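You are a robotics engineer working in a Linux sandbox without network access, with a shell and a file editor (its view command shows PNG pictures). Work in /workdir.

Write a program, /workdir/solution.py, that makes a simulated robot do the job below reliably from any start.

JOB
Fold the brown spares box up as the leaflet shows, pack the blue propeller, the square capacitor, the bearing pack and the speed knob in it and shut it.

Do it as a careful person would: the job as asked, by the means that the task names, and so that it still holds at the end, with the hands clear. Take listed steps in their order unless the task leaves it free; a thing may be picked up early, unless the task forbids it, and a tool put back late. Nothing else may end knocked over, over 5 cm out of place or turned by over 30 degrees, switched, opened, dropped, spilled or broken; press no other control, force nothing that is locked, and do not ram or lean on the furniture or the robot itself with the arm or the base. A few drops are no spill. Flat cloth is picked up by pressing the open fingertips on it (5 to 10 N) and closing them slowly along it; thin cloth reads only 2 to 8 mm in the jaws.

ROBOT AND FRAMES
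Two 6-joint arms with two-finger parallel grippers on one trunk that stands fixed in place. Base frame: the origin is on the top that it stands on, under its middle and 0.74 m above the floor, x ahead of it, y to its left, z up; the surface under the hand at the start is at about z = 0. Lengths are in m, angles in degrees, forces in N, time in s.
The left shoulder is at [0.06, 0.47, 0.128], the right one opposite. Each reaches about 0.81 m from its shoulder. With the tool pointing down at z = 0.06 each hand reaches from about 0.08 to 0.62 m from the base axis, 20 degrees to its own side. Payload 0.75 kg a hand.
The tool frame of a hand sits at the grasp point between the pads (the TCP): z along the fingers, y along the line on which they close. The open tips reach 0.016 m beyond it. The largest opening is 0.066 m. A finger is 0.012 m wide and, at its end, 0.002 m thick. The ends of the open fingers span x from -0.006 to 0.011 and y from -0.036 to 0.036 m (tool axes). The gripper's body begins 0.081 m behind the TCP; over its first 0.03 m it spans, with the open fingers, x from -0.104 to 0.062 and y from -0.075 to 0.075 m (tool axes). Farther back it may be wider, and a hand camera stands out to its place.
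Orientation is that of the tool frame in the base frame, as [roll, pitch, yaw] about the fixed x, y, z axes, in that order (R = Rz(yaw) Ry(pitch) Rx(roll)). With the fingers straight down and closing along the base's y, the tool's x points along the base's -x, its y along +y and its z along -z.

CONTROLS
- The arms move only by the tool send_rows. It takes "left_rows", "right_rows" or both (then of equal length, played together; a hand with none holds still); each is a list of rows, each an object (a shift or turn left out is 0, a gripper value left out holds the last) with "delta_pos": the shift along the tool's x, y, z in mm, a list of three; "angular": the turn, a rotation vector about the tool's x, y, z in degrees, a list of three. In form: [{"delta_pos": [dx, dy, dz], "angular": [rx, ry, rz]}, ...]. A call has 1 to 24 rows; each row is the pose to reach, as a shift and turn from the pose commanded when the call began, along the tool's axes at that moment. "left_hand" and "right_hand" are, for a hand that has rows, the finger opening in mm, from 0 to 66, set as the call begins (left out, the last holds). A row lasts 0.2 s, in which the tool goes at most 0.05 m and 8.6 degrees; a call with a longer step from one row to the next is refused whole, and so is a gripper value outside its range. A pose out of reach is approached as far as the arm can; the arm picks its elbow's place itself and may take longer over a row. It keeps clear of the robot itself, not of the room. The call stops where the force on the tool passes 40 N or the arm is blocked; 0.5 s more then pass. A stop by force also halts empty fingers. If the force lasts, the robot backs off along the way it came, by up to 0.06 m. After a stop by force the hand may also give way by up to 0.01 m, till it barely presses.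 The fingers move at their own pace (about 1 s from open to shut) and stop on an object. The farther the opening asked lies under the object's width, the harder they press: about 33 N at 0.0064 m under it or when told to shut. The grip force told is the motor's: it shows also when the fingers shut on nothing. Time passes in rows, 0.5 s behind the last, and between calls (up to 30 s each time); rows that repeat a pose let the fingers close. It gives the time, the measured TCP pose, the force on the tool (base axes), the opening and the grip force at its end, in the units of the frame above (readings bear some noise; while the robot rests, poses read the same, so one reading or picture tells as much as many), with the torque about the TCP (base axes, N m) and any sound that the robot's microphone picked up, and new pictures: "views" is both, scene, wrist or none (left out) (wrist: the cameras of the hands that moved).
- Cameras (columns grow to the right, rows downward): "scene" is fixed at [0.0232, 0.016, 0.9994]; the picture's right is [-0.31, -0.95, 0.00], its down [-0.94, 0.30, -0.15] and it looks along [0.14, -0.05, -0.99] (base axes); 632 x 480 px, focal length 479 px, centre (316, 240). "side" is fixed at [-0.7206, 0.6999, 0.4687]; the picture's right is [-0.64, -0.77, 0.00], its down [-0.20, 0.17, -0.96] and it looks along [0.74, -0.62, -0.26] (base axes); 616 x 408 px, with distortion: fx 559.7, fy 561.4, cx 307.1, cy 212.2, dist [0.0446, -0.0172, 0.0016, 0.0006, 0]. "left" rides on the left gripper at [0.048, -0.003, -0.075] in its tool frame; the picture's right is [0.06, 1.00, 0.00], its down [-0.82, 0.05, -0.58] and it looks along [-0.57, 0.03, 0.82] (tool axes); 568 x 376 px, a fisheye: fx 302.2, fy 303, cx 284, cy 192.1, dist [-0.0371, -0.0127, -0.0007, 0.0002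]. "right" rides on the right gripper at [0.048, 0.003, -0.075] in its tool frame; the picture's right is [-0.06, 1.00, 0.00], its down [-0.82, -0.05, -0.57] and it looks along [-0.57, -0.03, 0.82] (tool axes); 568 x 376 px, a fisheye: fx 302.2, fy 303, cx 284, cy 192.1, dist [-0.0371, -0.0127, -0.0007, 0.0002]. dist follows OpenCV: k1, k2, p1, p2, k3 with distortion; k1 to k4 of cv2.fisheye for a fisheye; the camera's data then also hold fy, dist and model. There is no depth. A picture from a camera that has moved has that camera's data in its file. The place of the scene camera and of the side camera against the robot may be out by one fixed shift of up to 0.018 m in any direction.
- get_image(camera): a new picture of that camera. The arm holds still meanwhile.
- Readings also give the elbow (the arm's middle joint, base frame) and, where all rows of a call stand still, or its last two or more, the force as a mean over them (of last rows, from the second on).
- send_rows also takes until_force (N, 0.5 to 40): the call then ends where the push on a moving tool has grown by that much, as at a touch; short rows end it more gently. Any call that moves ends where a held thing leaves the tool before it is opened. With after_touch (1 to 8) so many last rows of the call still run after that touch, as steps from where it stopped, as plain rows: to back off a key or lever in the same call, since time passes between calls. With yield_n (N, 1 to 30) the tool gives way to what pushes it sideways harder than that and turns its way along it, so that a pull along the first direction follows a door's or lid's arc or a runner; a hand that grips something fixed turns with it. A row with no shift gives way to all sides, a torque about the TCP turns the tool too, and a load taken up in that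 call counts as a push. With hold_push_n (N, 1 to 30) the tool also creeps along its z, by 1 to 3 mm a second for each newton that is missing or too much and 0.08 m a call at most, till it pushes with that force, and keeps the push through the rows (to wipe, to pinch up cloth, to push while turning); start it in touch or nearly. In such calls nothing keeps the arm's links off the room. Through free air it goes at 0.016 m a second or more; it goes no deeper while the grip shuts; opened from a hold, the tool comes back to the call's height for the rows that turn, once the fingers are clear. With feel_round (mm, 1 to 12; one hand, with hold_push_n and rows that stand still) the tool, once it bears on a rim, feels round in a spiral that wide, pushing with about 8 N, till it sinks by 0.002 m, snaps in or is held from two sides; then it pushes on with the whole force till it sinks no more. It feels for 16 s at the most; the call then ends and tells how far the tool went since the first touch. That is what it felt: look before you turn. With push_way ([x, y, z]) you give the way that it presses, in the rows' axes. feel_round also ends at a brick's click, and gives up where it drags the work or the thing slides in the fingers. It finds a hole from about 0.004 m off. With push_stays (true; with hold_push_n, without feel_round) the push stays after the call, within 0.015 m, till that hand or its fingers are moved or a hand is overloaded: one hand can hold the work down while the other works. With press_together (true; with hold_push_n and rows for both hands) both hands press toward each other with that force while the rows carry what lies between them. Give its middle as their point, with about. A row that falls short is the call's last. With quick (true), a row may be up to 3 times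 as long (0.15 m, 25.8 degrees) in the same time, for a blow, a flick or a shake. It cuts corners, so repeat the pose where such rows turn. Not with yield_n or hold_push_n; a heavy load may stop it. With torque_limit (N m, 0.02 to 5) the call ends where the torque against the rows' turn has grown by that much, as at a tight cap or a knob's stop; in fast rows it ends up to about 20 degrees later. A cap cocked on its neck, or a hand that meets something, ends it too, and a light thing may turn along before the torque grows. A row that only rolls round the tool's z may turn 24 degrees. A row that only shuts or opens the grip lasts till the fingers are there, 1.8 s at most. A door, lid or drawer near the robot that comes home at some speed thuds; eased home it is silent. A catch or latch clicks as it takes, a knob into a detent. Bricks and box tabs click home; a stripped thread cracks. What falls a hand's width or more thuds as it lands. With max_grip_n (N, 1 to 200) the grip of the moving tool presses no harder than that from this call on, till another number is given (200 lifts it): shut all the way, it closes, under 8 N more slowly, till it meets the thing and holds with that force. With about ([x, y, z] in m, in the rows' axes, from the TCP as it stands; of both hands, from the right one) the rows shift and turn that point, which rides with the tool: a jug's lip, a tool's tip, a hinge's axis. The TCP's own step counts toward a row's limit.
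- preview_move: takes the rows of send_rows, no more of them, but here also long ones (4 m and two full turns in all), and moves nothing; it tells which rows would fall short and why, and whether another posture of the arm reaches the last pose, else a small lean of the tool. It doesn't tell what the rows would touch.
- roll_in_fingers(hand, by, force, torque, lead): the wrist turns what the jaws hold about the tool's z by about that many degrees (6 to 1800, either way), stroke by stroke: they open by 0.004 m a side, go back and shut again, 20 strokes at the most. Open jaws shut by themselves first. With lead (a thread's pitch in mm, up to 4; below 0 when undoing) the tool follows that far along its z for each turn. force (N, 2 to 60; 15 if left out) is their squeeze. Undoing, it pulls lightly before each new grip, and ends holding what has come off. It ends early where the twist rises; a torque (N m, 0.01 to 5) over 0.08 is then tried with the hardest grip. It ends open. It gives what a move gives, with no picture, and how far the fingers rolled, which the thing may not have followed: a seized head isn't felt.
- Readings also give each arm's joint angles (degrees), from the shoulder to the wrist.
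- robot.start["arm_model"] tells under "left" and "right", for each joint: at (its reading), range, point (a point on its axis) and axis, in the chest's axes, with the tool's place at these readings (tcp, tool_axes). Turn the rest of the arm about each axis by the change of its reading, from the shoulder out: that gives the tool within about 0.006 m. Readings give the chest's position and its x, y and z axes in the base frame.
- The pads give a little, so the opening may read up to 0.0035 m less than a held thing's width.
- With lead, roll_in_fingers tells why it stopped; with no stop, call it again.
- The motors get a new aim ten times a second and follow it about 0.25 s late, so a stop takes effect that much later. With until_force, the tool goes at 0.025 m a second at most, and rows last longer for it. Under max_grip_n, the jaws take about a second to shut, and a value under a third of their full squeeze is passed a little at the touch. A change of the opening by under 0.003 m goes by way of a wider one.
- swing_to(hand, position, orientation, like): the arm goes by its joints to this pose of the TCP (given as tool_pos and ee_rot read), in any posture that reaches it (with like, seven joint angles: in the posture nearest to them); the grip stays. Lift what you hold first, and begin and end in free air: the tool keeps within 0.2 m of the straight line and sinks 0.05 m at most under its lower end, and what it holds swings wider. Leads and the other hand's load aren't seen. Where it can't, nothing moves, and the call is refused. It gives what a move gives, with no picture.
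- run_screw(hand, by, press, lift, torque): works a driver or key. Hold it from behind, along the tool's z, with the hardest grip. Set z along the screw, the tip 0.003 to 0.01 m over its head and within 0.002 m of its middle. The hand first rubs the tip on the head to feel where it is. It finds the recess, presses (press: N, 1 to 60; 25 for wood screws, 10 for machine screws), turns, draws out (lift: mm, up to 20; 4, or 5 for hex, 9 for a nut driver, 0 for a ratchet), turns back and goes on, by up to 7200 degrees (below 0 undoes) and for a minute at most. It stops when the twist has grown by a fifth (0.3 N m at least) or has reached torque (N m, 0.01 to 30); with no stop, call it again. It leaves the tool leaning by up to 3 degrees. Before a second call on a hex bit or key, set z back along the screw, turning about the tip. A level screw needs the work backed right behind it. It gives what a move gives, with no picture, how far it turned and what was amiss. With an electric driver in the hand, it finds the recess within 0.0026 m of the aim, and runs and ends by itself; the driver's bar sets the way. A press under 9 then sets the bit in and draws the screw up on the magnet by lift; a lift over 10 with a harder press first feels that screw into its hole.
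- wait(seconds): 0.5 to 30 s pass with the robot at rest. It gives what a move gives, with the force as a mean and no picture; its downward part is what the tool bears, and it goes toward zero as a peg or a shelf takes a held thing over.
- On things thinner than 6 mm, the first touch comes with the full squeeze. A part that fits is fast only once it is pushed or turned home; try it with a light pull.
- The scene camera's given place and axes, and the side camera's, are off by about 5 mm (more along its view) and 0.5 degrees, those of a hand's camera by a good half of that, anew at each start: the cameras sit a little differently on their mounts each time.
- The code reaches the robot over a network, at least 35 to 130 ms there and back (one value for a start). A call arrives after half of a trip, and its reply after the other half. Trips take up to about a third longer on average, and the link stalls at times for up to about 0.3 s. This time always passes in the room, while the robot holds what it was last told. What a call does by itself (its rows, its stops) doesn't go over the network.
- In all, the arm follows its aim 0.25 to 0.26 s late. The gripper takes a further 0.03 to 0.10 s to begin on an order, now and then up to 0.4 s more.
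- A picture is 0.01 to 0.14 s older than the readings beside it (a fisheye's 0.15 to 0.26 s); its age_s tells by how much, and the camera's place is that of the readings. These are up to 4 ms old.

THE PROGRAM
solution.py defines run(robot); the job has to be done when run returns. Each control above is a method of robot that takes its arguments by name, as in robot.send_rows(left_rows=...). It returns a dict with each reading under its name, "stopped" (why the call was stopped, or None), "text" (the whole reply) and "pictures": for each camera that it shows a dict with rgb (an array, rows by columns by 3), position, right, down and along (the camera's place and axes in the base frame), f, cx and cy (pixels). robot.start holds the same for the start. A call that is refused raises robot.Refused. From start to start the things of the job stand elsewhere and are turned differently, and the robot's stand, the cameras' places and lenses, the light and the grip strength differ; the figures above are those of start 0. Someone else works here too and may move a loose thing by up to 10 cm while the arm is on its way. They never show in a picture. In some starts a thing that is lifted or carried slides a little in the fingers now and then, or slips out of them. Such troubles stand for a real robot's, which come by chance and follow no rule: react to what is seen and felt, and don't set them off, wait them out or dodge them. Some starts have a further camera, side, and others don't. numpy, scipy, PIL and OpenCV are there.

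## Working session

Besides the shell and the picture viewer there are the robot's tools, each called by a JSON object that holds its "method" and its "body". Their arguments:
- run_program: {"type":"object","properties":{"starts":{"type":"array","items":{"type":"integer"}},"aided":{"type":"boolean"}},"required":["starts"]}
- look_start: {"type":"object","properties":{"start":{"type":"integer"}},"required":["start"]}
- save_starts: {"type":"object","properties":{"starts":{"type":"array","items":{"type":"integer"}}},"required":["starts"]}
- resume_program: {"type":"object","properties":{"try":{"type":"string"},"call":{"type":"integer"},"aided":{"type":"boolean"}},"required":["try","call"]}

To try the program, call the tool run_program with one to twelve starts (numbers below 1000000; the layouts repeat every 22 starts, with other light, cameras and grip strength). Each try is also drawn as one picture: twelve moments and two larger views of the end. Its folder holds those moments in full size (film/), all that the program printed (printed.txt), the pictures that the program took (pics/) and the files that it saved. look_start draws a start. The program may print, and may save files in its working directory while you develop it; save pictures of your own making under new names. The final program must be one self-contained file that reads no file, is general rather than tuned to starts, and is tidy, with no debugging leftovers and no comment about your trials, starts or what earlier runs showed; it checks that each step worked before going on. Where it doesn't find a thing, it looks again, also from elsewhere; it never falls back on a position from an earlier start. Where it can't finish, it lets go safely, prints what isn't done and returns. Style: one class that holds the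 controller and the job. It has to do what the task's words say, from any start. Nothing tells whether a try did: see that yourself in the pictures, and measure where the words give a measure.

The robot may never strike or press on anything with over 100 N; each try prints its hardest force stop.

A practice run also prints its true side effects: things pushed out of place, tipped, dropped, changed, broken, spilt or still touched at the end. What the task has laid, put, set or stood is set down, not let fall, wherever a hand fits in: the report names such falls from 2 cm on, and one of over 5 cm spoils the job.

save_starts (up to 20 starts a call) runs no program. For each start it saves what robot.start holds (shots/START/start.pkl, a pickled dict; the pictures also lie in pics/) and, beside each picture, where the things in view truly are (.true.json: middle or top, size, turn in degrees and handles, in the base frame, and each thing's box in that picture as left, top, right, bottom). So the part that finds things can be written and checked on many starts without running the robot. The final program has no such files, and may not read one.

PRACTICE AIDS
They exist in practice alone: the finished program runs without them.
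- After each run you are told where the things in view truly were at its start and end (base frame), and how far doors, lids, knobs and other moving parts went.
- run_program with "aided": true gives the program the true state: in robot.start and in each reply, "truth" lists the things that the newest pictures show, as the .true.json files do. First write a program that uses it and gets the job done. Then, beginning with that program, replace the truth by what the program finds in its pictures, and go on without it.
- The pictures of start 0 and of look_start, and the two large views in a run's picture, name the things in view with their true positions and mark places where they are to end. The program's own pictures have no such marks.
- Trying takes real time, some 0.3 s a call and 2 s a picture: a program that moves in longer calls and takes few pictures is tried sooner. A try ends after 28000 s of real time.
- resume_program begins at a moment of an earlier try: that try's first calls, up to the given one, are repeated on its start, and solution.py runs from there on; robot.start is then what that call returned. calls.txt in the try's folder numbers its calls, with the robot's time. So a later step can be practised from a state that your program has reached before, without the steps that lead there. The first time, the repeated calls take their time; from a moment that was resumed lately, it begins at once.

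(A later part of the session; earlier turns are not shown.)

```bash
cd /workdir && sed -n 900,1400p dev/main.py
```

```text
    # ------------------------------------------------------------------ holding the box

    def hover(self, h, m, grip):
        """Goes over the walls to a box-frame pose."""
        self.rise(h, np.clip(at(m, TIP)[2], 70, 150))
        self.travel(h, self.box @ m, grip={h: grip})

    def inspect(self, h, *creases):
        """Surveys the box from above the end of it that is nearest to the hand."""
        _, y, z = self.card_edges((0, 0, 0))[0].T
        more = max(0, z.max() - 55)
        self.hover(h, hand([0, y.min() + 10 + 0.8 * more, 150 + more], 90, more / 8) if h == self.front
                   else hand([0, y.max() - 30, 295], -90), 66)
        self.survey(h, *creases)

    def press(self, h, x, y, force):
        """Holds the box down with shut fingertips on its floor."""
        lean = 22 if h == self.front else -32
        self.hover(h, hand([x, y, 70], 0, lean), 0)
        self.go(h, hand([x, y, 5], 0, lean), speed=60)
        self.go(h, push=-force * Z)

    def feel_bench(self, h, m):
        """The height that is read with the fingertips on the bench at m."""
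        self.go(h, pose(8 * Z) @ m, speed=60)
        self.go(h, pose(-3 * Z) @ m, speed=20, hold=2)
        return self.tip(h)[2]

    def expect_card(self, h, what, layers=1):
        if not -2.3 < self.opening(h) - 3 * layers < 3:
            raise Trouble(f"{what} is not between the fingers")

    def release(self, h, opening=30, distance=45):
        if self.push[h].any():
            self.go(h, push=NO_FORCE)
        self.go(h, grip=opening, hold=2)
        self.go(h, drawn_back(self.here(h), distance), speed=100)

    def clasp(self, x):
        """Holds the box by its finished front wall."""
        h, m = self.front, hand([x, -75.8, 34], 0, tilt=x / 4)
        self.hover(h, pose(40 * Z) @ m, 36)
        self.go(h, m, speed=60)
        self.go(h, grip=6, hold=3)
        self.expect_card(h, "the front wall", 3)
        self.go(h, push=-10 * Z)

    # ------------------------------------------------------------------ the walls

    def pinch_side(self, d, number):
        """Gets a flat side off the bench by its front ear, pinched from edge to edge with one tip in the slit.

        The hold is slight, so the side is raised in stages, between which the crease relaxes.
        """
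        h = self.front

        def ear(x, y, z):
            return hand([d * x, y, z], 90 + 5 * d)

        self.hover(h, ear(114, -144, 70), 44)
        self.go(h, ear(114, -144, 30))
        self.survey(h)
        y, z = -133 + (0, -1.5, 1.5)[number % 3], self.feel_bench(h, ear(114, -144, 0))
        self.go(h, [ear(114, -144, z + 1.8), ear(109, -142, z + 1.8), ear(109, -137, z + 1.5), ear(109.5, y, z + 1)],
                speed=15, push=-d * X)
        self.go(h, ear(109.5, y, z), push=-3 * Z)
        self.go(h, grip=0, hold=6)
        crease, m = ([d * 86.5, 0, 1.5], -d * Y), ear(109.5, y, z + 0.3)
        for start, end in itertools.pairwise((0, 17, 26, 35, 44)):
            if self.opening(h) < 25:
                raise Trouble("the ear is not between the fingers")
            self.go(h, arc(*crease, start, end, m), push=NO_FORCE, carrying="ear")
            self.pause(4)
        self.go(h, arc(*crease, 44, 27, m))
        self.release(h, 42, 40)

    def fold_side(self, d, number):
        h, side = self.front, ("side", d)

        def behind(angle, radius=38):
            return hand(at(hinge([d * 86.5, 0, 1.5], -d * Y, angle), [d * (86.5 + radius), -45, 0]), 90, 25, -24 * d)

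        self.inspect(h, (side, self.angle(side), 0, 96))
        self.press(self.back, 15 * d, 55, 20)
        if self.angle(side) < 14:
            self.pinch_side(d, number)
        self.hover(h, pose([0, -40, 55]) @ behind(8, 52), 52)
        self.go(h, [pose(55 * Z) @ behind(8, 52), behind(8, 52)], speed=70)
        self.go(h, [behind(10, 44), behind(30, 40), behind(50), behind(70)], speed=50, push=rot(-d * Y, 70) @ Z * 2)
        self.go(h, [behind(a) for a in (90, 110, 125, 135, 146)], speed=50, push=rot(-d * Y, 135) @ Z * 4, hold=2)
        self.pause(SETTING_TIME)
        self.go(h, [behind(120), behind(100), behind(80, 40), behind(60, 46)], speed=50, push=NO_FORCE)
        self.inspect(h, (side, 83, 0, 96))
        return self.angle(side) > 72

    def fold_ear(self, h, d, e):
        def ear(angle, radius=43):
            return hinge([d * 87.5, e * 75.7, 0], d * e * Z, angle) @ hand([d * 87, e * (75.7 + radius), 33], -90 * d * e)

        self.hover(h, pose(40 * Z) @ ear(28, 30), 66)
        self.go(h, ear(28, 30), speed=60)
        self.go(h, ear(28), speed=20, grip=0, hold=4)
        self.expect_card(h, "the ear")
        self.go(h, [ear(a) for a in np.linspace(28, 159, 22)])
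        self.pause(SETTING_TIME)
        self.go(h, [ear(a) for a in np.linspace(159, 96, 11)])
        self.expect_card(h, "the ear")
        self.release(h, 20)
        self.inspect(h, (("ear", d, e), 92, 0, 40))
        return self.angle(("ear", d, e)) > 60

    def fold_sides(self):
        for d in (FAR, NEAR):
            self.persist(lambda number: self.fold_side(d, number), "a side does not stand up", 10)

    def fold_front_ears(self):
        def fold(_):
            self.inspect(self.front)
            self.press(self.back, 0, 68, 20)
            return self.fold_ear(self.front, d, FRONT)

        for d in (FAR, NEAR):
            self.persist(fold, "a front ear does not stay in")

    def under_front(self, angle, x=40):
        return hand(at(self.panel("front", front=angle), [x, -168, 0]), 0, 40)

    def scoop_front(self, number):
        """The back hand tips the box up by a side, so that the front hand gets under the flat front wall."""
        wall = hand([88, 0, 34], -90, -25)
        lift = arc([-88, 0, 0], -Y, 0, 13 + number, wall)
        self.hover(self.front, hand([68, -215, 70], 0, 45), 0)
        self.hover(self.back, pose(40 * Z) @ wall, 40)
        self.go(self.back, wall, speed=60)
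        self.go(self.back, grip=0, hold=4)
        self.expect_card(self.back, "the side")
        self.go(self.back, lift, speed=40)
        self.go(self.front, [hand([68, -215, 7], 0, 45), hand([68, -166, 7], 0, 45)], speed=60)
        self.go(self.back, [*lift[::-1], wall], speed=40)
        self.go(self.back, push=-16 * Z)
        self.go(self.front, [self.under_front(a, 68) for a in (15, 30, 45, 60)], speed=50)
        self.pause(5)
        self.go(self.front, [self.under_front(30, 68), hand([68, -205, 40], 0, 40)], speed=80)
        self.release(self.back)
        self.inspect(self.front, ("front", 25, 0, 60))

    def raise_front(self, number):
        h = self.front
        self.inspect(h, ("front", self.angle("front"), 0, 80))
        if self.angle("front") < 14:
            self.scoop_front(number)
        self.press(self.back, 0, 55, 20)
        self.hover(h, hand([40, -200, 100], 0, 40), 0)
        self.go(h, [hand([40, -195, 8], 0, 40), *map(self.under_front, (6, 20, 40, 60, 75, 90))], speed=70)
        self.pause(6)
        self.go(h, [self.under_front(70), self.under_front(40), hand([40, -190, 50], 0, 40)], speed=80)
        self.inspect(h, ("front", 45, 0, 80))
        return self.angle("front") > 37

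    def crease_rim(self, number):
        """Bends the rim beforehand, in slightly open jaws, so that rolling it will not force the front wall in."""
        def forked(front, roll, opening=10):
            return hand(at(self.panel("front", front=front), [0, -121, 3]), 0, 90 - front - roll, opening / 2)

        h = self.front
        if number:
            self.inspect(h, ("front", 45, 0, 80), ("rim", 0, 0, 70))
            self.press(self.back, 0, 55, 20)
        start = self.angle("front"), self.angle("rim")
        self.hover(h, drawn_back(forked(*start, 0), 80), 36)
        self.go(h, forked(*start, 0), speed=60)
        self.go(h, forked(*start), grip=10, hold=3)
        self.go(h, [forked(*angles) for angles in np.linspace(start, [22, 97], 10)])
        self.pause(SETTING_TIME)
        self.go(h, forked(26, 54))
        self.release(h, 30, 70)
        self.inspect(h, ("front", 28, 0, 80), ("rim", 48, 0, 70))
        return self.angle("rim") > 25

    def roll_inner_wall(self):
        """One finger backs the front wall, while the other rolls the inner wall over the ears and draws it in."""
        h = self.front
        self.hover(h, hand([0, -205, 85], 0, 30, -24), 48)
        self.go(h, [hand([0, y, z], 0, lean, -24) for y, z, lean in
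                    ((-205, 26, 30), (-180, 22, 32), (-160, 30, 38), (-106, 27, 48), (-83, 42, 48))], speed=55)
        for y, z, lean, roll in ((-83, 42, 35, 65), (-83, 38, 18, 90), (-86, 33, 5, 112)):
            self.go(h, hand([0, y, z], 0, lean, -24), spin=25, push=rot(X, -roll) @ Y * 5)
        for roll in (122, 133, 144, 154):
            spot = at(self.panel("inner", front=90, rim=95, inner=roll - 95), [0, -170, 0])
            width = spot[1] + 82
            self.go(h, grip=width, hold=1)
            self.go(h, hand(spot, 0, -3, width / 2), speed=40, push=-6 * np.sin(np.radians(roll)) * Z)
        self.go(h, hand([0, -69, 14], 0, -3), speed=30)
        self.go(h, hand([0, -75, 11], 0, -2), speed=30, grip=0, hold=4, push=NO_FORCE)
        self.pause(4)
        self.expect_card(h, "the rolled front wall", 3)

    def seat_rim(self):
        """Presses the rolled wall's tabs home and tells whether its rim is then at the right height."""
        self.hover(self.front, hand([0, -73, 70], 90), 20)
        self.go(self.front, hand([0, -73, 53], 90), speed=40)
        self.go(self.front, push=-25 * Z, hold=8)
        return 48 < self.tip(self.front)[2] < 54

    def lock_front_wall(self, number):
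        """Rolls the wall, strokes it downward until its tabs click, and presses them home."""
        h, self.clicked = self.front, False
        if number:
            self.inspect(h, ("front", 50, 10, 90), ("rim", 50, 0, 90))
            self.press(self.back, 0, 55, 20)
        if self.angle("front") < 80:
            self.roll_inner_wall()
            for width in itertools.takewhile(lambda _: not self.clicked, (7.5, 6.5, 5.5)):
                self.go(h, grip=12, hold=3)
                self.go(h, hand([0, -75.8, 30], 0), speed=30)
                self.go(h, grip=width, hold=3)
                self.go(h, hand([0, -75.8, 22], 0), speed=10, push=-16 * Z)
                self.go(h, hand([0, -75.8, 28], 0), push=NO_FORCE)
            self.go(h, grip=30, hold=3)
        seated = self.seat_rim()
        for name in ("rim", "inner", ("side", FAR), ("side", NEAR)):
            self.fold[name][0] = 89.5
        self.inspect(h, ("front", 90, 40, 90))
        return seated and self.angle("front") > 80

    def finish_front_wall(self):
        self.persist(self.crease_rim, "the inner wall does not bend")
        self.persist(self.lock_front_wall, "the inner wall does not lock")

    def fold_back_ears(self):
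        def fold(_):
            self.inspect(self.front)
            self.clasp(-55 * d)
            folded = self.fold_ear(self.back, d, BACK)
            self.release(self.front)
            return folded

        self.hover(self.back, hand([0, 200, 100], 0), 66)
        for d in (FAR, NEAR):
            self.persist(fold, "a back ear does not stay in")

    # ------------------------------------------------------------------ the lid

    def inspect_lid(self, *creases):
        self.inspect(self.back, ("back", self.angle("back"), 0, 70), ("lid", self.angle("lid"), 0, 70), *creases)
        return self.angle("back"), self.angle("lid")

    def inspect_tray(self):
        self.hover(self.back, ABOVE_LID, 66)
        self.inspect(self.front)

    def shift_box(self, place):
        """Takes hold of the front wall and slides the box to a place."""
        self.inspect_tray()
        self.clasp(0)
        self.go(self.front, push=NO_FORCE)
        m, self.place = self.here(self.front), place.copy()
        self.go(self.front, m, speed=40, spin=10)
        self.go(self.front, push=-10 * Z)
        self.survey(self.front)

    def raise_back(self, number):
        """The front hand tips the box forward; the back hand takes the flap and pulls the back wall up, taut."""
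        def tipped(angle):
            return hinge([0, -80.7, 0], X, angle)

        def flap(tip, back, lag=0):
            return tipped(tip) @ self.panel("lid", back=back, lid=0) @ hand([0, 296, 1.5], 0, -90 - lag)

        def floor(tip, z):
            return tipped(tip) @ hand([0, 25, z], 0, 25 - tip)

        f, h = self.front, self.back
        slope = np.clip(np.dot(self.inspect_lid(), [1, 0.8]), 0, 34)
        tip = 34 - slope
        self.shift_box(LID_PLACES[NEAR])
        self.travel(h, self.box @ hand([0, 300, 200], 0, -10))
        self.go(h, drawn_back(flap(tip, slope - 2), 45))
        self.go(f, [tipped(a) @ self.here(f) for a in np.linspace(0, tip, 7)], spin=20)
        self.go(h, flap(tip, slope - 2), speed=60)
        self.go(h, grip=0, hold=5)
        self.expect_card(h, "the flap")
        self.release(f)
        self.go(f, floor(tip, 60), grip=0)
        self.go(f, floor(tip, 5), speed=60)
        stages = np.linspace([tip, slope], [0, 44], 7)
        self.move({f: [self.box @ floor(t, 3) for t, _ in stages], h: [self.box @ flap(*stage) for stage in stages]},
                  speed=25, push={f: -4 * Z, h: self.box[:3, :3] @ [0, 3, 3]})
        self.go(f, push=-18 * Z)
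        for back in (62, 81, 100):
            self.go(h, [flap(0, back - 9, 8), flap(0, back, 10)], push=rot(X, back + 15) @ Y * 6)
        self.pause(SETTING_TIME)
        self.go(h, [flap(0, back) for back in (90, 80, 70, 60, 53)], push=NO_FORCE)
        self.release(h, 50, 50)
        self.rise(f)
        self.fold["back"][0], self.fold["lid"][0] = 44, 8
        return self.inspect_lid()[0] > 30

    def steady(self, place):
        """Has the front hand hold the box down at a place where the back hand has room for its work."""
        if not self.push[self.front].any():
            self.inspect_tray()
        if (abs(self.place - place) > [8, 12, 2.5]).any():
            self.shift_box(place)
            self.release(self.front)
        if not self.push[self.front].any():
            self.press(self.front, 0, 25, 18)

    def turn_wing(self, d, number):
        """Grips a wing's outer corner from beyond the lid and rolls it in."""
        h, wing, corner = self.back, ("wing", d), np.array([d * 112, 247, 1.5])
        self.steady(LID_PLACES[d])
        self.inspect_lid((wing, self.angle(wing), 0, 100))
        lid, crease = self.panel("lid"), ([d * 81.7, 0, 1.5], -d * Y)
        m = hinge(corner, Z, -22 * d) @ hand(corner, 90 - 90 * d, -90)
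        first = self.panel(wing) @ m
        self.go(h, [ABOVE_LID, pose(70 * lid[:3, 2]) @ drawn_back(first, 60), drawn_back(first, 50)], grip=50)
        self.go(h, first, speed=70)
        self.go(h, grip=0, hold=5)
        self.expect_card(h, "the wing")
        self.go(h, lid @ arc(*crease, self.angle(wing), 159 + number, m))
        self.pause(SETTING_TIME)
        self.go(h, lid @ arc(*crease, 159 + number, 94, m))
        self.release(h, 30, 70)
        self.go(h, ABOVE_LID)
        self.inspect_lid((wing, 92, 0, 100))
        return self.angle(wing) > 86

    def fold_wings(self):
        for d in (FAR, NEAR):
            self.persist(lambda number: self.turn_wing(d, number), "a wing does not stay in")

    def fold_flap(self, number):
        """Turns the flap in.  It is left short of square, so that it will spring against the front wall."""
        self.steady(LID_PLACES[NEAR])
        h, back, m = self.back, self.inspect_lid(("flap", self.angle("flap"), 0, 90))[0], hand([0, 299, 1.5], 0, -90)

        def behind(back, flap, lean, opening):
            return hand(at(self.panel("flap", back=back, flap=flap), [0, 302, 0]), 0, lean, opening / 2)

        self.go(h, [ABOVE_LID, self.panel("flap") @ drawn_back(m, 60)], grip=60)
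        self.go(h, self.panel("flap") @ m, speed=70)
        self.go(h, grip=0, hold=5)
        self.expect_card(h, "the flap")
        self.go(h, [self.panel("flap", back=b, flap=f) @ m for b, f in np.linspace([back, self.angle("flap")], [22, 88], 12)])
        self.go(h, behind(24, 100, 10, 14), grip=14)
        self.go(h, behind(28, 110, -5, 50), grip=50, hold=2)
        self.go(h, [behind(30, f, -5, 50) for f in (120, 130, 138 + 4 * number)], speed=40)
        self.pause(SETTING_TIME)
        self.go(h, [behind(32, f, -5, 50) for f in (110, 80, 60)], speed=40)
        self.release(h, 50, 50)
        self.stand_by(h)
        self.inspect(self.front, ("back", 30, 0, 70), ("flap", 76, 0, 100))
        return self.angle("flap") > 62

    def pack(self, name):
        h, spare = self.front, SPARES[name]
        self.inspect(h)
        self.locate(name)
        grasp = self.best_grasp(name, upright=True)
        if grasp is None:
            self.park(name, self.work_room([self.place]))
            return False
        held, (x, y, yaw) = self.pick(name, grasp), spare["goal"]
        m = min((pose(3 * Z) @ lying(x, y, yaw + turn) @ held for turn in range(0, 360, spare["period"])),
                key=lambda m: abs(turn_of(inv(m) @ hand(Z, spare["hand"]))[2]))
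        outside = -97 - spare["radius"] - y
        way = [pose([-0.3 * x, back, up]) @ m for back, up in ((outside, 33), (outside, 59), (-0.3 * y, 59))]
        self.carry(name, self.box @ [*way, m])
        self.rise(h, 110)
        self.locate(name)
        outline = at(inv(self.box) @ lying(*self.spares[name]), np.insert(spare["outline"], 2, 0, 1))
        return (abs(outline) < [82, 70, 1]).all()

    def pack_spares(self):
        for name in SPARES:
            self.persist(lambda _: self.pack(name), f"the {name} is not in the box", 8)

    def astride(self, lid, gap=3):
        """Open jaws with one fingertip on the lid and the other behind the upright back wall."""
        p = at(self.panel("lid", back=90, lid=lid), [0, 184 - lid / 15, 0])
        return hand(p, 0, -np.degrees(np.arccos((80.6 + gap - p[1]) / 66)), -33)

    def shut_lid(self, number):
        """The back hand swings the lid over while the front hand first holds the rim and then tucks the flap in."""
        def behind(back, lid, radius, lean, opening=0):
            return hand(at(self.panel("lid", back=back, lid=lid), [0, 127.1 + radius, 0]), 0, lean, -opening / 2)

        def before(*points):
            return [hand([0, y, z], 0, 52, 5) for y, z in points]

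        f, h, back = self.front, self.back, min(self.angle("back"), 30)
        if number and self.is_shut():
            return True
        self.inspect_tray()
        self.go(h, grip=0)
        if not number:
            self.seat_rim()
        self.hover(f, *before((-110, 80)), 10)
        self.go(f, before((-86, 55), (-75, 55), (-75, 51)), speed=30)
        self.go(f, push=-16 * Z)
        self.go(h, [behind(back, -10, 175, -24), behind(back, -10, 135, -40)])
        self.go(h, [behind(60, 10, 125, -40), behind(85, 12, 115, -35), behind(88, 28, 80, -37)], speed=70)
        self.go(h, behind(90, 40, 45, -38, 66), speed=50, grip=66)
        self.go(h, [self.astride(44, 10), self.astride(53), self.astride(62)], speed=35)
        self.go(f, push=NO_FORCE)
        self.go(f, before((-85, 55), (-100, 65), (-98, 87)), speed=50)
        self.go(h, self.astride(70), speed=20, push=-2 * Z)
        self.go(f, before((-63, 86)), speed=30, push=3 * Y)
        self.move({f: self.box @ before((-68, 60)), h: self.box @ self.astride(83, 1)}, speed=20)
        self.go(f, before((-75, 62), (-100, 80)), push=NO_FORCE)
        self.go(h, self.astride(90, 1), speed=20, push=-4 * Z)
        if self.tip(h)[2] > at(self.here(h), TIP)[2] + 3 + 2 * number:
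            raise Trouble("the lid does not go down")
        self.pause(15)
        self.hover(h, ABOVE_LID, 66)
        self.pause(8)
        return self.is_shut()

    def is_shut(self):
        """Looks at the lid from the front and then, more closely, along its top."""
        self.fold["flap"][0] = 86
        self.inspect(self.front, ("back", 88, 40, 90), ("lid", 92, 30, 90))
        if self.angle("back") + self.angle("lid") > 160:
            self.hover(self.back, hand([0, 140, 60], -90, -25), 66)
            self.survey(self.back, ("lid", 92, 70, 90))
        return self.angle("back") + self.angle("lid") > 177

    # ------------------------------------------------------------------ the job

    def steps(self):
        return [("find the flat box", self.get_bearings),
                ("make room for it", self.clear_bench),
                ("slide it between the arms", self.position_blank),
                ("fold the sides up", self.fold_sides),
                ("fold the front ears in", self.fold_front_ears),
                ("fold the front wall up", lambda: self.persist(self.raise_front, "the front wall does not come up")),
                ("roll the inner wall in", self.finish_front_wall),
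                ("fold the back ears in", self.fold_back_ears),
                ("fold the back wall up", lambda: self.persist(self.raise_back, "the back wall does not come up")),
                ("fold the wings in", self.fold_wings),
                ("fold the flap in", lambda: self.persist(self.fold_flap, "the flap does not stay in")),
                ("pack the spares", self.pack_spares),
                ("shut the lid", lambda: self.persist(self.shut_lid, "the lid does not stay shut")),
                ("take the hands away", self.stand_back)]

    def run(self):
        steps = self.steps()
        for i, (_, step) in enumerate(steps):
            try:
                step()
            except Trouble as trouble:
                print(f"Stopped, because {trouble}. Not done: {'; '.join(what for what, _ in steps[i:])}.")
                break
        for h in HANDS:
            self.let_go(h)


def run(robot):
    BoxPacker(robot).run()
```

View /workdir/runs/086_start151/film.png

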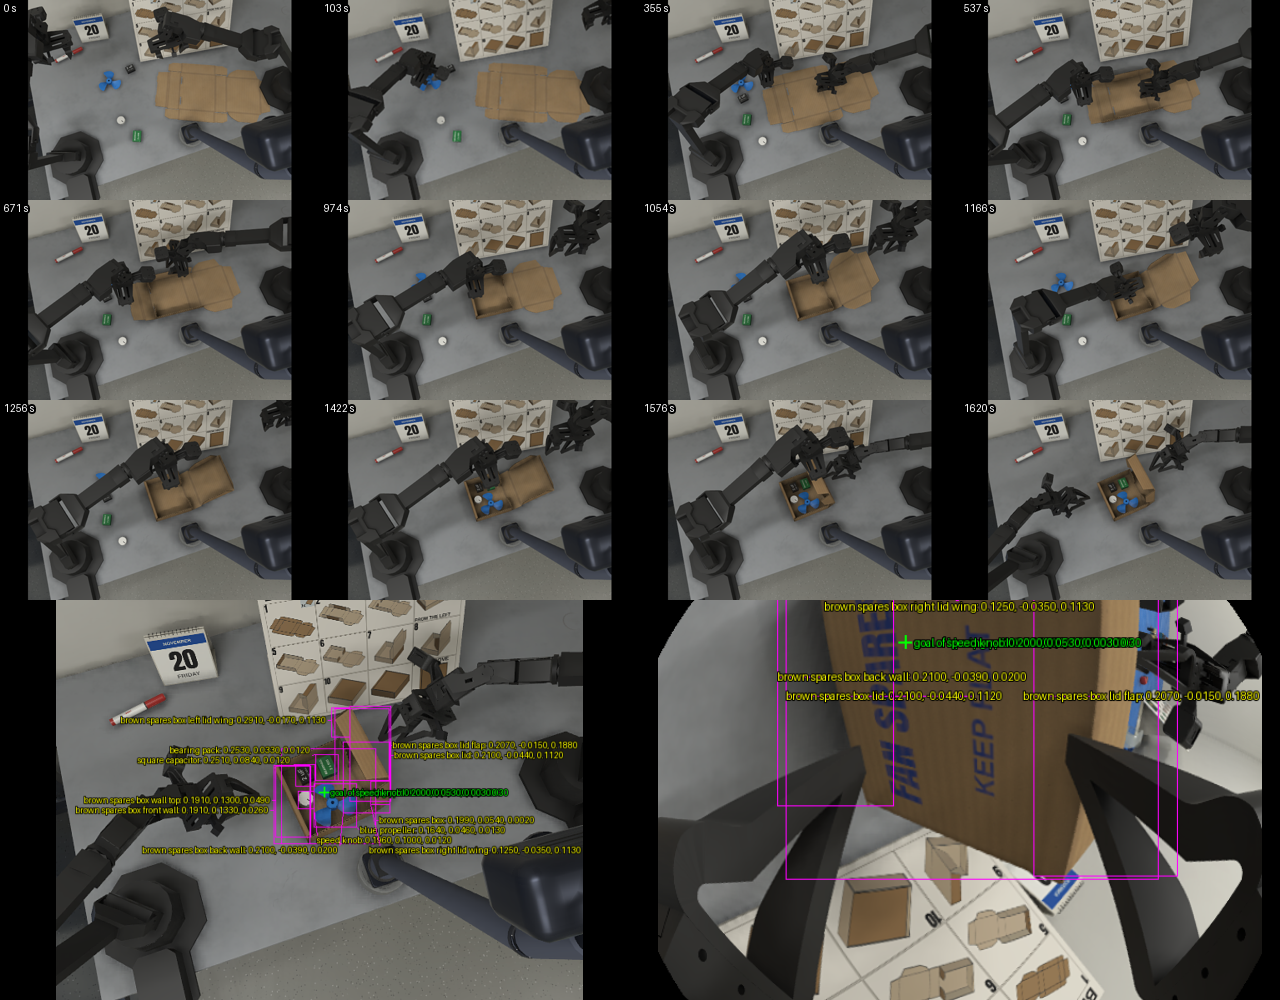

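```bash
cd /workdir && wc -l runs/086_start151/calls.txt && sed -n '935,1075p' runs/086_start151/calls.txt | cut -c1-200; ls runs/086_start151/pics | grep png | sort -n | tail -30; cat tools/m; cat dev/spy.py
```

```text
1031 runs/086_start151/calls.txt
935 1479.6 s get_image
936 1479.7 s get_image
937 1483.5 s send_rows
938 1484.3 s swing_to
939 1485.5 s send_rows
940 1485.5 s get_image
941 1485.6 s get_image
942 1486.9 s send_rows
943 1490.5 s send_rows
944 1491.3 s swing_to
945 1492.5 s send_rows
946 1493.3 s swing_to
947 1494.5 s send_rows
948 1494.5 s get_image
949 1494.6 s get_image
950 1496.3 s send_rows
951 1500.3 s send_rows
952 1501.1 s swing_to
953 1503.5 s send_rows
954 1504.7 s send_rows
955 1507.2 s send_rows
956 1511.8 s send_rows
957 1513.8 s send_rows
958 1515.3 s send_rows
959 1517.3 s send_rows
960 1518.8 s send_rows
961 1519.9 s send_rows
962 1520.7 s swing_to
963 1522.1 s send_rows
964 1523.5 s send_rows
965 1524.3 s swing_to
966 1525.5 s send_rows
967 1529.3 s send_rows
968 1530.0 s swing_to
969 1531.2 s send_rows
970 1531.3 s get_image
971 1531.4 s get_image
972 1532.8 s send_rows
973 1534.8 s send_rows
974 1535.6 s swing_to
975 1537.2 s send_rows
976 1538.1 s swing_to
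977 1539.2 s send_rows
978 1539.3 s get_image
979 1539.4 s get_image
980 1541.1 s send_rows
981 1545.1 s send_rows
982 1545.9 s swing_to
983 1548.3 s send_rows
984 1549.5 s send_rows
985 1552.1 s send_rows
986 1556.7 s send_rows
987 1558.7 s send_rows
988 1560.1 s send_rows
989 1561.7 s send_rows
990 1563.1 s send_rows
991 1564.3 s send_rows
992 1565.1 s swing_to
993 1566.5 s send_rows
994 1567.8 s send_rows
995 1568.6 s swing_to
996 1569.8 s send_rows
997 1573.8 s send_rows
998 1574.6 s swing_to
999 1575.8 s send_rows
1000 1575.9 s get_image
1001 1575.9 s get_image
1002 1577.3 s send_rows
1003 1579.3 s send_rows
1004 1580.1 s swing_to
1005 1580.9 s send_rows
1006 1581.7 s swing_to
1007 1582.8 s send_rows
1008 1582.9 s get_image
1009 1583.0 s get_image
1010 1584.7 s send_rows
1011 1588.9 s send_rows
1012 1589.7 s swing_to
1013 1592.2 s send_rows
1014 1593.3 s send_rows
1015 1595.9 s send_rows
1016 1600.5 s send_rows
1017 1602.5 s send_rows
1018 1604.0 s send_rows
1019 1605.6 s send_rows
1020 1607.0 s send_rows
1021 1608.2 s send_rows
1022 1608.9 s swing_to
1023 1610.3 s send_rows
1024 1611.9 s send_rows
1025 1612.7 s swing_to
1026 1614.3 s send_rows
1027 1615.7 s send_rows
1028 1616.5 s swing_to
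1029 1617.8 s send_rows
1030 1619.2 s send_rows
1031 1620.0 s swing_to
839_scene.png
842_left.png
845_left.png
867_left.png
872_left.png
873_scene.png
876_left.png
879_left.png
901_left.png
906_left.png
907_scene.png
910_left.png
913_left.png
935_left.png
942_left.png
943_scene.png
977_left.png
978_scene.png
982_right.png
983_scene.png
990_left.png
991_scene.png
1012_left.png
1013_scene.png
1020_left.png
1021_scene.png
1042_left.png
1043_scene.png
1050_left.png
1051_scene.png
#!/bin/bash
echo "import sys;sys.path.insert(0,'/workdir/dev')
from spy import *
run=make($1)" > /workdir/solution.py
import sys,pickle,traceback,time,os
sys.path.insert(0,'/workdir/dev')
from main import *
import dbg
np.set_printoptions(precision=1,suppress=True,linewidth=200)
class Spy(dbg.Dbg):
    def __init__(s,robot): s.r=robot;s.start=robot.start;s.Refused=robot.Refused;s.n=0;s.truth={};s.note(robot.start)
    def __getattr__(s,k):
        def f(**a):
            s.n+=1;r=getattr(s.r,k)(**a);s.note(r)
            if k!='get_image':
                ex=[l[:150] for l in r['text'].split('\n') if not l.startswith(('left_','right_','time','chest','left joints','right joints','stops so far'))]
                if ex: print('   TEXT',s.n,[e[:90] for e in ex],where()[-50:],*([r['left_ft_force'],r['right_ft_force']] if r['stopped'] else []))
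            return r
        return f
def where(): return '/'.join(f'{f.name}:{f.lineno}' for f in traceback.extract_stack() if f.filename.endswith('main.py') and f.name not in('go','move','play','call','run','<lambda>','persist'))
Trouble.__init__=lambda s,m:Exception.__init__(s,m[:60]+' ['+'/'.join(where().split('/')[-3:])+']')
class T(BoxPacker):
    def tplace(s):
        B=s.mirror@s.robot.tbox();y=B[:3,1];return np.array([B[0,3],B[1,3],np.degrees(np.arctan2(-y[0],y[1]))])
    def tang(s):
        t=s.robot.truth;o={}
        for k,v in t.items():
            if 'now' in v and s.robot.n-v['n']<2:
                if k[0] in 'LR' and k!='LID': k='fn'[int((k[0]=='R')!=(s.mirror[1,1]>0))]+k[1:]
                o[k]=v['now']
        return o
    def state(s):
        if 'box' not in s.robot.truth: return ''
        A=s.tang();old=s.__dict__.setdefault('shown',{});ch={k:v for k,v in A.items() if abs(v-old.get(k,0))>2.5};old.update(ch)
        return f"err {s.place-s.tplace()} "+(f"tilt{s.robot.truth['box']['tilt']} " if s.robot.truth['box']['tilt'] else '')+' '.join(f'{k}={v:.0f}' for k,v in ch.items())
    def log(s,tag,h=None):
        h=h or s.front;s.picture(h);s.picture('scene')
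        print(s.robot.n,tag,'tip',s.tip(h),'d',s.tip(h)-at(s.here(h),TIP),'w %.1f'%s.opening(h),'F%.0f'%np.linalg.norm(s.reply[h+'_ft_force']),s.state())
    def expect_card(s,h,what,*a):
        print(s.robot.n,'card?',what,'w %.1f'%s.opening(h));super().expect_card(h,what,*a)
    def anchor(s,h):
        a=s.tool(h)[:3,3];t=s.reply['time'];super().anchor(h);d=s.tool(h)[:3,3]-a
        if np.linalg.norm(d)>3 or s.reply['time']-t>2.5 or s.reply['time']==t: print(s.robot.n,'anchor',h,d,'%.1fs'%(s.reply['time']-t),where()[-60:])
    def feel_bench(s,*a):
        z=super().feel_bench(*a);print(s.robot.n,'bench z %.1f'%z);return z
    def pause(s,t):
        super().pause(t);s.log('paused',s.last)
    def move(s,paths,*a,**k):
        s.last=h=[*paths,*(k.get('grip') or {}),*(k.get('push') or {})][0];super().move(paths,*a,**k)
        if any(w in where().split('/')[-1] for w in WATCH): s.log(where().split('/')[-1],h)
    def picture(s,name):
        v=super().picture(name)
        PICS.append(dict({k:x for k,x in v.items() if k not in('light','warm','green','dark','card','rgb')},jpg=cv2.imencode('.png',v['rgb'])[1],n=s.robot.n,truth=dict(s.robot.truth),cam=s.camera(v),place=s.place.copy(),fold={k:a.copy() for k,a in s.fold.items()},where=where()))
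        return v
    def fit(s,*a): s.shares=super().fit(*a);return s.shares
    def calibrate(s,*a):
        try: super().calibrate(*a)
        finally: print(s.robot.n,'calib',s.place,s.state(),(s.shares*100).astype(int),'\n   ',*[s.offset[h] for h in HANDS],*[s.mount[h][:3] for h in HANDS])
    def survey(s,h,*c,**k):
        try: return super().survey(h,*c,**k)
        finally: print(s.robot.n,'survey',(s.shares*100).astype(int),*[f'{"".join(map(str,x[0]))}~{s.angle(x[0]):.0f}' for x in c],s.state())
    def terr(s,name):
        t=s.robot.truth.get(name)
        if not t or name not in s.spares: return s.spares.get(name)
        p=at(s.mirror,np.array(t['centre'])*1000);e=s.spares[name]-[p[0],p[1],t['yaw']*s.mirror[1,1]];P=SPARES[name]['period'];e[2]=(e[2]+P/2)%P-P/2;return e
    def spot(s,*a):
        f=super().spot(*a)
        for k,v in f.items(): s.__dict__.setdefault('sc',{}).setdefault(k,[]).append(int(100*v[0]))
        return f
    def search(s,names):
        s.sc={}
        try: super().search(names)
        finally: print(s.robot.n,'search',*[f'{n.split()[1][:4]} {max(s.sc.get(n,[0]))}/{len(s.sc.get(n,[]))} {s.terr(n)}' for n in names])
    def locate(s,name):
        s.sc={}
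        try: super().locate(name)
        finally: print(s.robot.n,'locate',name,s.spares[name],s.sc.get(name),'err',s.terr(name))
PICS=[];WATCH=[]
def make(first=0,last=99,load=None,extra=None,cls=T,watch=()):
    WATCH.extend(watch)
    def run(robot):
        sys.stdout=open('out.txt','w',buffering=1);spy=Spy(robot);t0=time.time()
        if load:
            s=cls.__new__(cls);s.__dict__.update(pickle.load(open(f'/workdir/runs/{load}/state{first-1}.pkl','rb')));s.robot=spy;spy.n=s.n;spy.truth=s.truth
        else: s=cls(spy)
        try:
            for i,(what,step) in list(enumerate(s.steps()))[first:last+1]:
                step();print(f'== {i} {what} @{spy.n} t={s.reply["time"]:.0f} real={time.time()-t0:.0f}');s.n=spy.n;s.truth=spy.truth
                pickle.dump({k:v for k,v in s.__dict__.items() if k!='robot' and (k!='album' or i<2)},open(f'state{i}.pkl','wb'))
            if extra: extra(s)
            if last>=12: [s.let_go(h) for h in HANDS];s.picture('scene');s.shown={};print('== END',s.state())
        except Exception: print('FAIL @',spy.n,'\n'.join(l for l in traceback.format_exc().split('\n')[3:] if not l.startswith('    ')).replace('File "/workdir/dev/main.py", ','').replace('\n',';'))
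        pickle.dump(dict(pics=PICS,**{k:getattr(s,k) for k in('offset','mount','grey','mirror','arm','front','back')}),open('pics.pkl','wb'))
    return run
def once(name):
    def f(s): print('result',getattr(s,name)(0))
    return f
def linger(s):
    for _ in range(4): s.call('wait',seconds=30)
def pinches(n=0):
    def f(s):
        for d in (FAR,NEAR):
            s.inspect(s.front,(('side',FAR),20,0,96));s.press(s.back,15*d,55,20)
            try: s.pinch_side(d,n)
            except Trouble as t: print(t);[s.let_go(h) for h in HANDS]
    return f
def pinch_test(cases):
    # each case: side, y, squeeze; small lift only, then side is pressed flat again
    def f(s):
        h=s.front;s.inspect(h);s.press(s.back,0,55,20)
        for d,y,N,top in cases:
            ear=lambda x,y,z:hand([d*x,y,z],90+5*d)
            s.hover(h,ear(114,-144,70),44);s.go(h,ear(114,-144,30));BoxPacker.survey(s,h)
            z=BoxPacker.feel_bench(s,h,ear(114,-144,0))
            s.go(h,[ear(114,-144,z+1.8),ear(109,-142,z+1.8),ear(109,-137,z+1.5),ear(109.5,y,z+1)],speed=15,push=-d*X)
            s.go(h,ear(109.5,y,z),push=-2*Z)
            s.call('send_rows',**{h+'_rows':[{}]*7,h+'_hand':0,'max_grip_n':N});k='fS' if d>0 else 'nS'
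            out=f"d{d} y{y} N{N} start{s.tang().get(k)} tip{s.tip(h)-[0,0,z]} w{s.opening(h):.1f} G{s.reply[h+'_gripper_force']}"
            cr,m=([d*86.5,0,1.5],-d*Y),ear(109.5,y,z+.3)
            try:
                s.go(h,arc(*cr,0,top,m),push=NO_FORCE,carrying=True,hold=1);s.picture(h);out+=f" -> w{s.opening(h):.1f} {s.tang().get(k)}"
                s.go(h,arc(*cr,top,0,m))
            except Trouble as t: out+=' SLIP '+str(t)[:18];s.go(s.back,push=-20*Z)
            s.release(h,42,40);s.picture(h);print(out,'rest',s.tang().get(k))
    return f
```

```bash
cd /workdir && sed -n '880,935p' runs/086_start151/calls.txt | tr '\n' ';'; cat tools/v; cat tools/fin; cat tools/o
```

```text
880 1400.6 s swing_to;881 1402.1 s send_rows;882 1402.8 s swing_to;883 1403.8 s send_rows;884 1404.6 s swing_to;885 1405.6 s send_rows;886 1406.4 s swing_to;887 1407.8 s send_rows;888 1409.3 s send_rows;889 1410.7 s send_rows;890 1411.9 s send_rows;891 1413.5 s send_rows;892 1414.3 s swing_to;893 1414.3 s get_image;894 1416.8 s send_rows;895 1417.6 s swing_to;896 1418.7 s send_rows;897 1420.1 s send_rows;898 1420.9 s swing_to;899 1422.1 s send_rows;900 1422.3 s get_image;901 1422.3 s get_image;902 1424.0 s send_rows;903 1426.0 s send_rows;904 1426.8 s swing_to;905 1428.0 s send_rows;906 1430.4 s send_rows;907 1431.9 s send_rows;908 1436.1 s send_rows;909 1436.9 s swing_to;910 1439.9 s send_rows;911 1441.1 s send_rows;912 1443.7 s send_rows;913 1448.3 s send_rows;914 1450.3 s send_rows;915 1451.9 s send_rows;916 1453.1 s send_rows;917 1455.0 s send_rows;918 1456.2 s send_rows;919 1458.0 s send_rows;920 1460.0 s send_rows;921 1461.2 s send_rows;922 1462.5 s send_rows;923 1464.5 s send_rows;924 1466.1 s send_rows;925 1467.3 s send_rows;926 1468.1 s swing_to;927 1469.5 s send_rows;928 1470.8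 s send_rows;929 1472.0 s send_rows;930 1472.8 s swing_to;931 1474.0 s send_rows;932 1477.6 s send_rows;933 1478.4 s swing_to;934 1479.5 s send_rows;935 1479.6 s get_image;#!/usr/bin/env python3
# tools/v [-r run] [-c x0,y0,x1,y1] [-s scale] [-n cols] patterns...  -> view/a.png
import sys,glob,cv2,numpy as np,argparse,os
p=argparse.ArgumentParser();p.add_argument('-r');p.add_argument('-c');p.add_argument('-s',type=float,default=1);p.add_argument('-n',type=int,default=2);p.add_argument('-l',type=int,default=99);p.add_argument('pat',nargs='+');a=p.parse_args()
r=sorted(glob.glob('/workdir/runs/'+(a.r or '*')))[-1]
fs=[f for q in a.pat for f in sorted(glob.glob(f'{r}/pics/*{q}*.png') if '/' not in q else glob.glob(f'{r}/{q}*.png'))][-a.l:]
ims=[]
for f in fs:
    im=cv2.imread(f)
    if a.c: x0,y0,x1,y1=map(int,a.c.split(','));im=im[y0:y1,x0:x1]
    im=cv2.resize(im,None,fx=a.s,fy=a.s,interpolation=cv2.INTER_CUBIC if a.s>1 else cv2.INTER_AREA);cv2.putText(im,os.path.basename(f)[:-4],(3,14),0,.5,(0,0,255),1);ims.append(im)
h,w=max(i.shape[0] for i in ims),max(i.shape[1] for i in ims);n=min(a.n,len(ims));o=np.zeros((h*-(-len(ims)//n),w*n,3),np.uint8)
for k,i in enumerate(ims): o[k//n*h:k//n*h+i.shape[0],k%n*w:k%n*w+i.shape[1]]=i
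cv2.imwrite('/workdir/view/a.png',o);print(r,len(fs),o.shape)
#!/usr/bin/env python3
# tools/fin BATCH : contents before shutting + last scene picture for each run -> view/a.png
import sys,glob,cv2,numpy as np,os
T=[]
for r in sorted(glob.glob(f'/workdir/runs/{sys.argv[1]}_*')):
    fs=sorted(glob.glob(r+'/pics/*.png'),key=lambda f:int(os.path.basename(f).split('_')[0]))
    a=cv2.resize(cv2.imread(fs[-7])[0:300,110:450],(272,240),interpolation=cv2.INTER_AREA)
    b=cv2.resize(cv2.imread(fs[-4])[0:300,110:450],(272,240),interpolation=cv2.INTER_AREA)
    t=np.hstack([a,b]);cv2.putText(t,r.split('start')[-1],(3,18),0,.7,(0,0,255),2);T.append(t)
while len(T)%3: T.append(0*T[0])
cv2.imwrite('/workdir/view/a.png',np.vstack([np.hstack(T[i:i+3]) for i in range(0,len(T),3)]))
#!/bin/bash
d=$(ls -d /workdir/runs/* | tail -1); n=$(basename $d | cut -d_ -f1)
for r in /workdir/runs/${n}_*; do echo "== $(basename $r)"; tail -n ${1:-200} $r/out.txt; done; date +%T
```

```bash
cd /workdir && tools/v -r 086_start151 -n 3 942_left 943_scene 977_left 978_scene 982_right 983_scene 990_left 991_scene 1012_left
```

```text
/workdir/runs/086_start151 9 (1440, 1896, 3)
```

View /workdir/view/a.png

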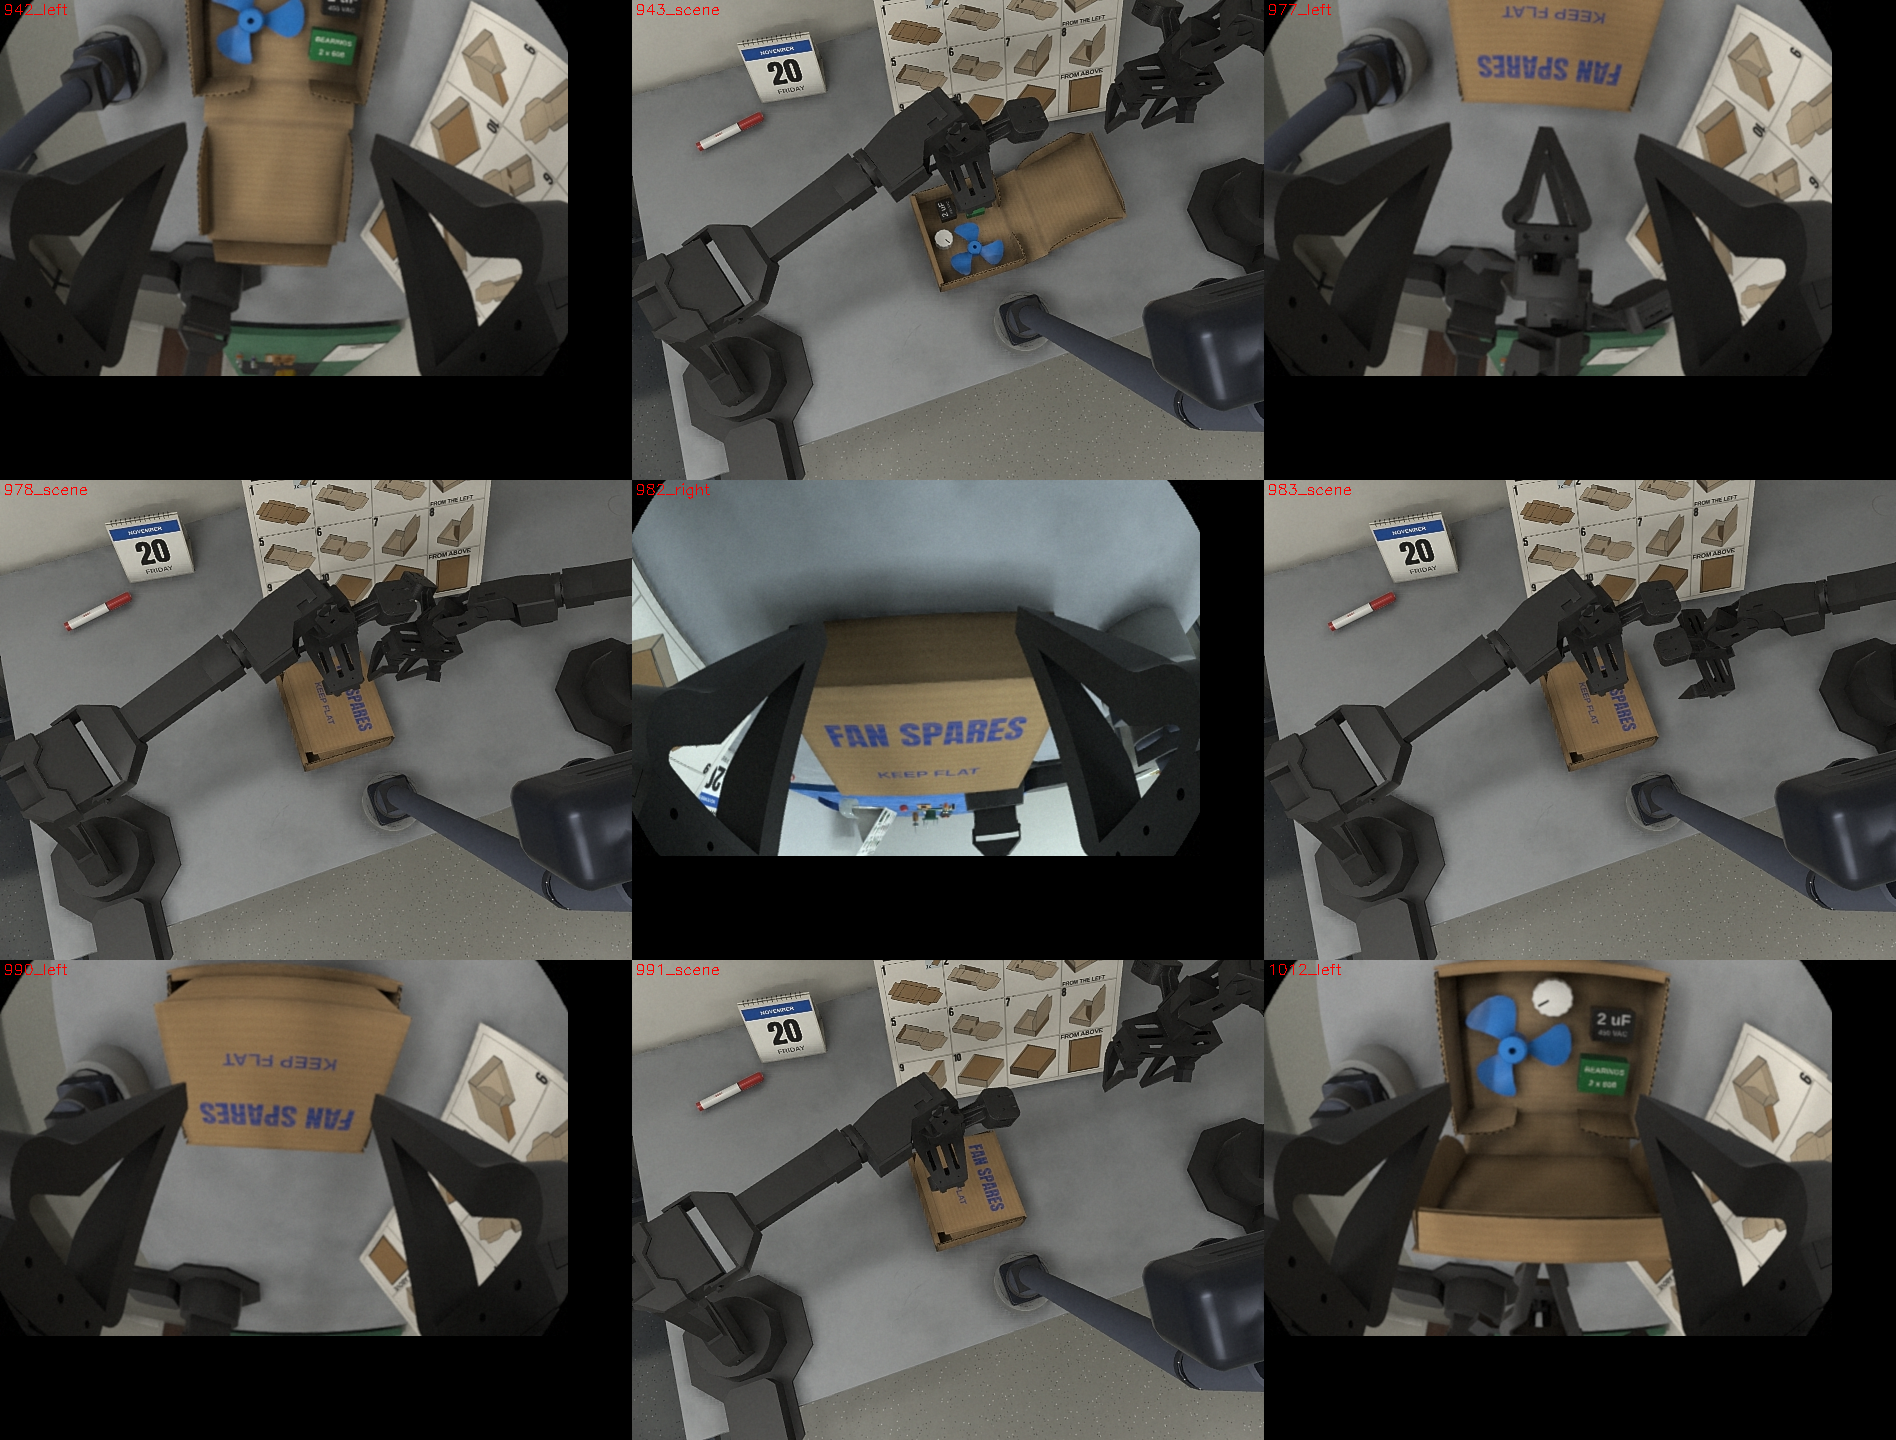

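```bash
cd /workdir && tools/v -r 086_start151 -n 2 -c 250,150,420,310 -s 5 978_scene 991_scene && cp view/a.png view/b.png && tools/v -r 086_start151 -n 1 -c 130,0,430,200 -s 4 990_left
```

```text
/workdir/runs/086_start151 2 (800, 1700, 3)
/workdir/runs/086_start151 1 (800, 1200, 3)
```

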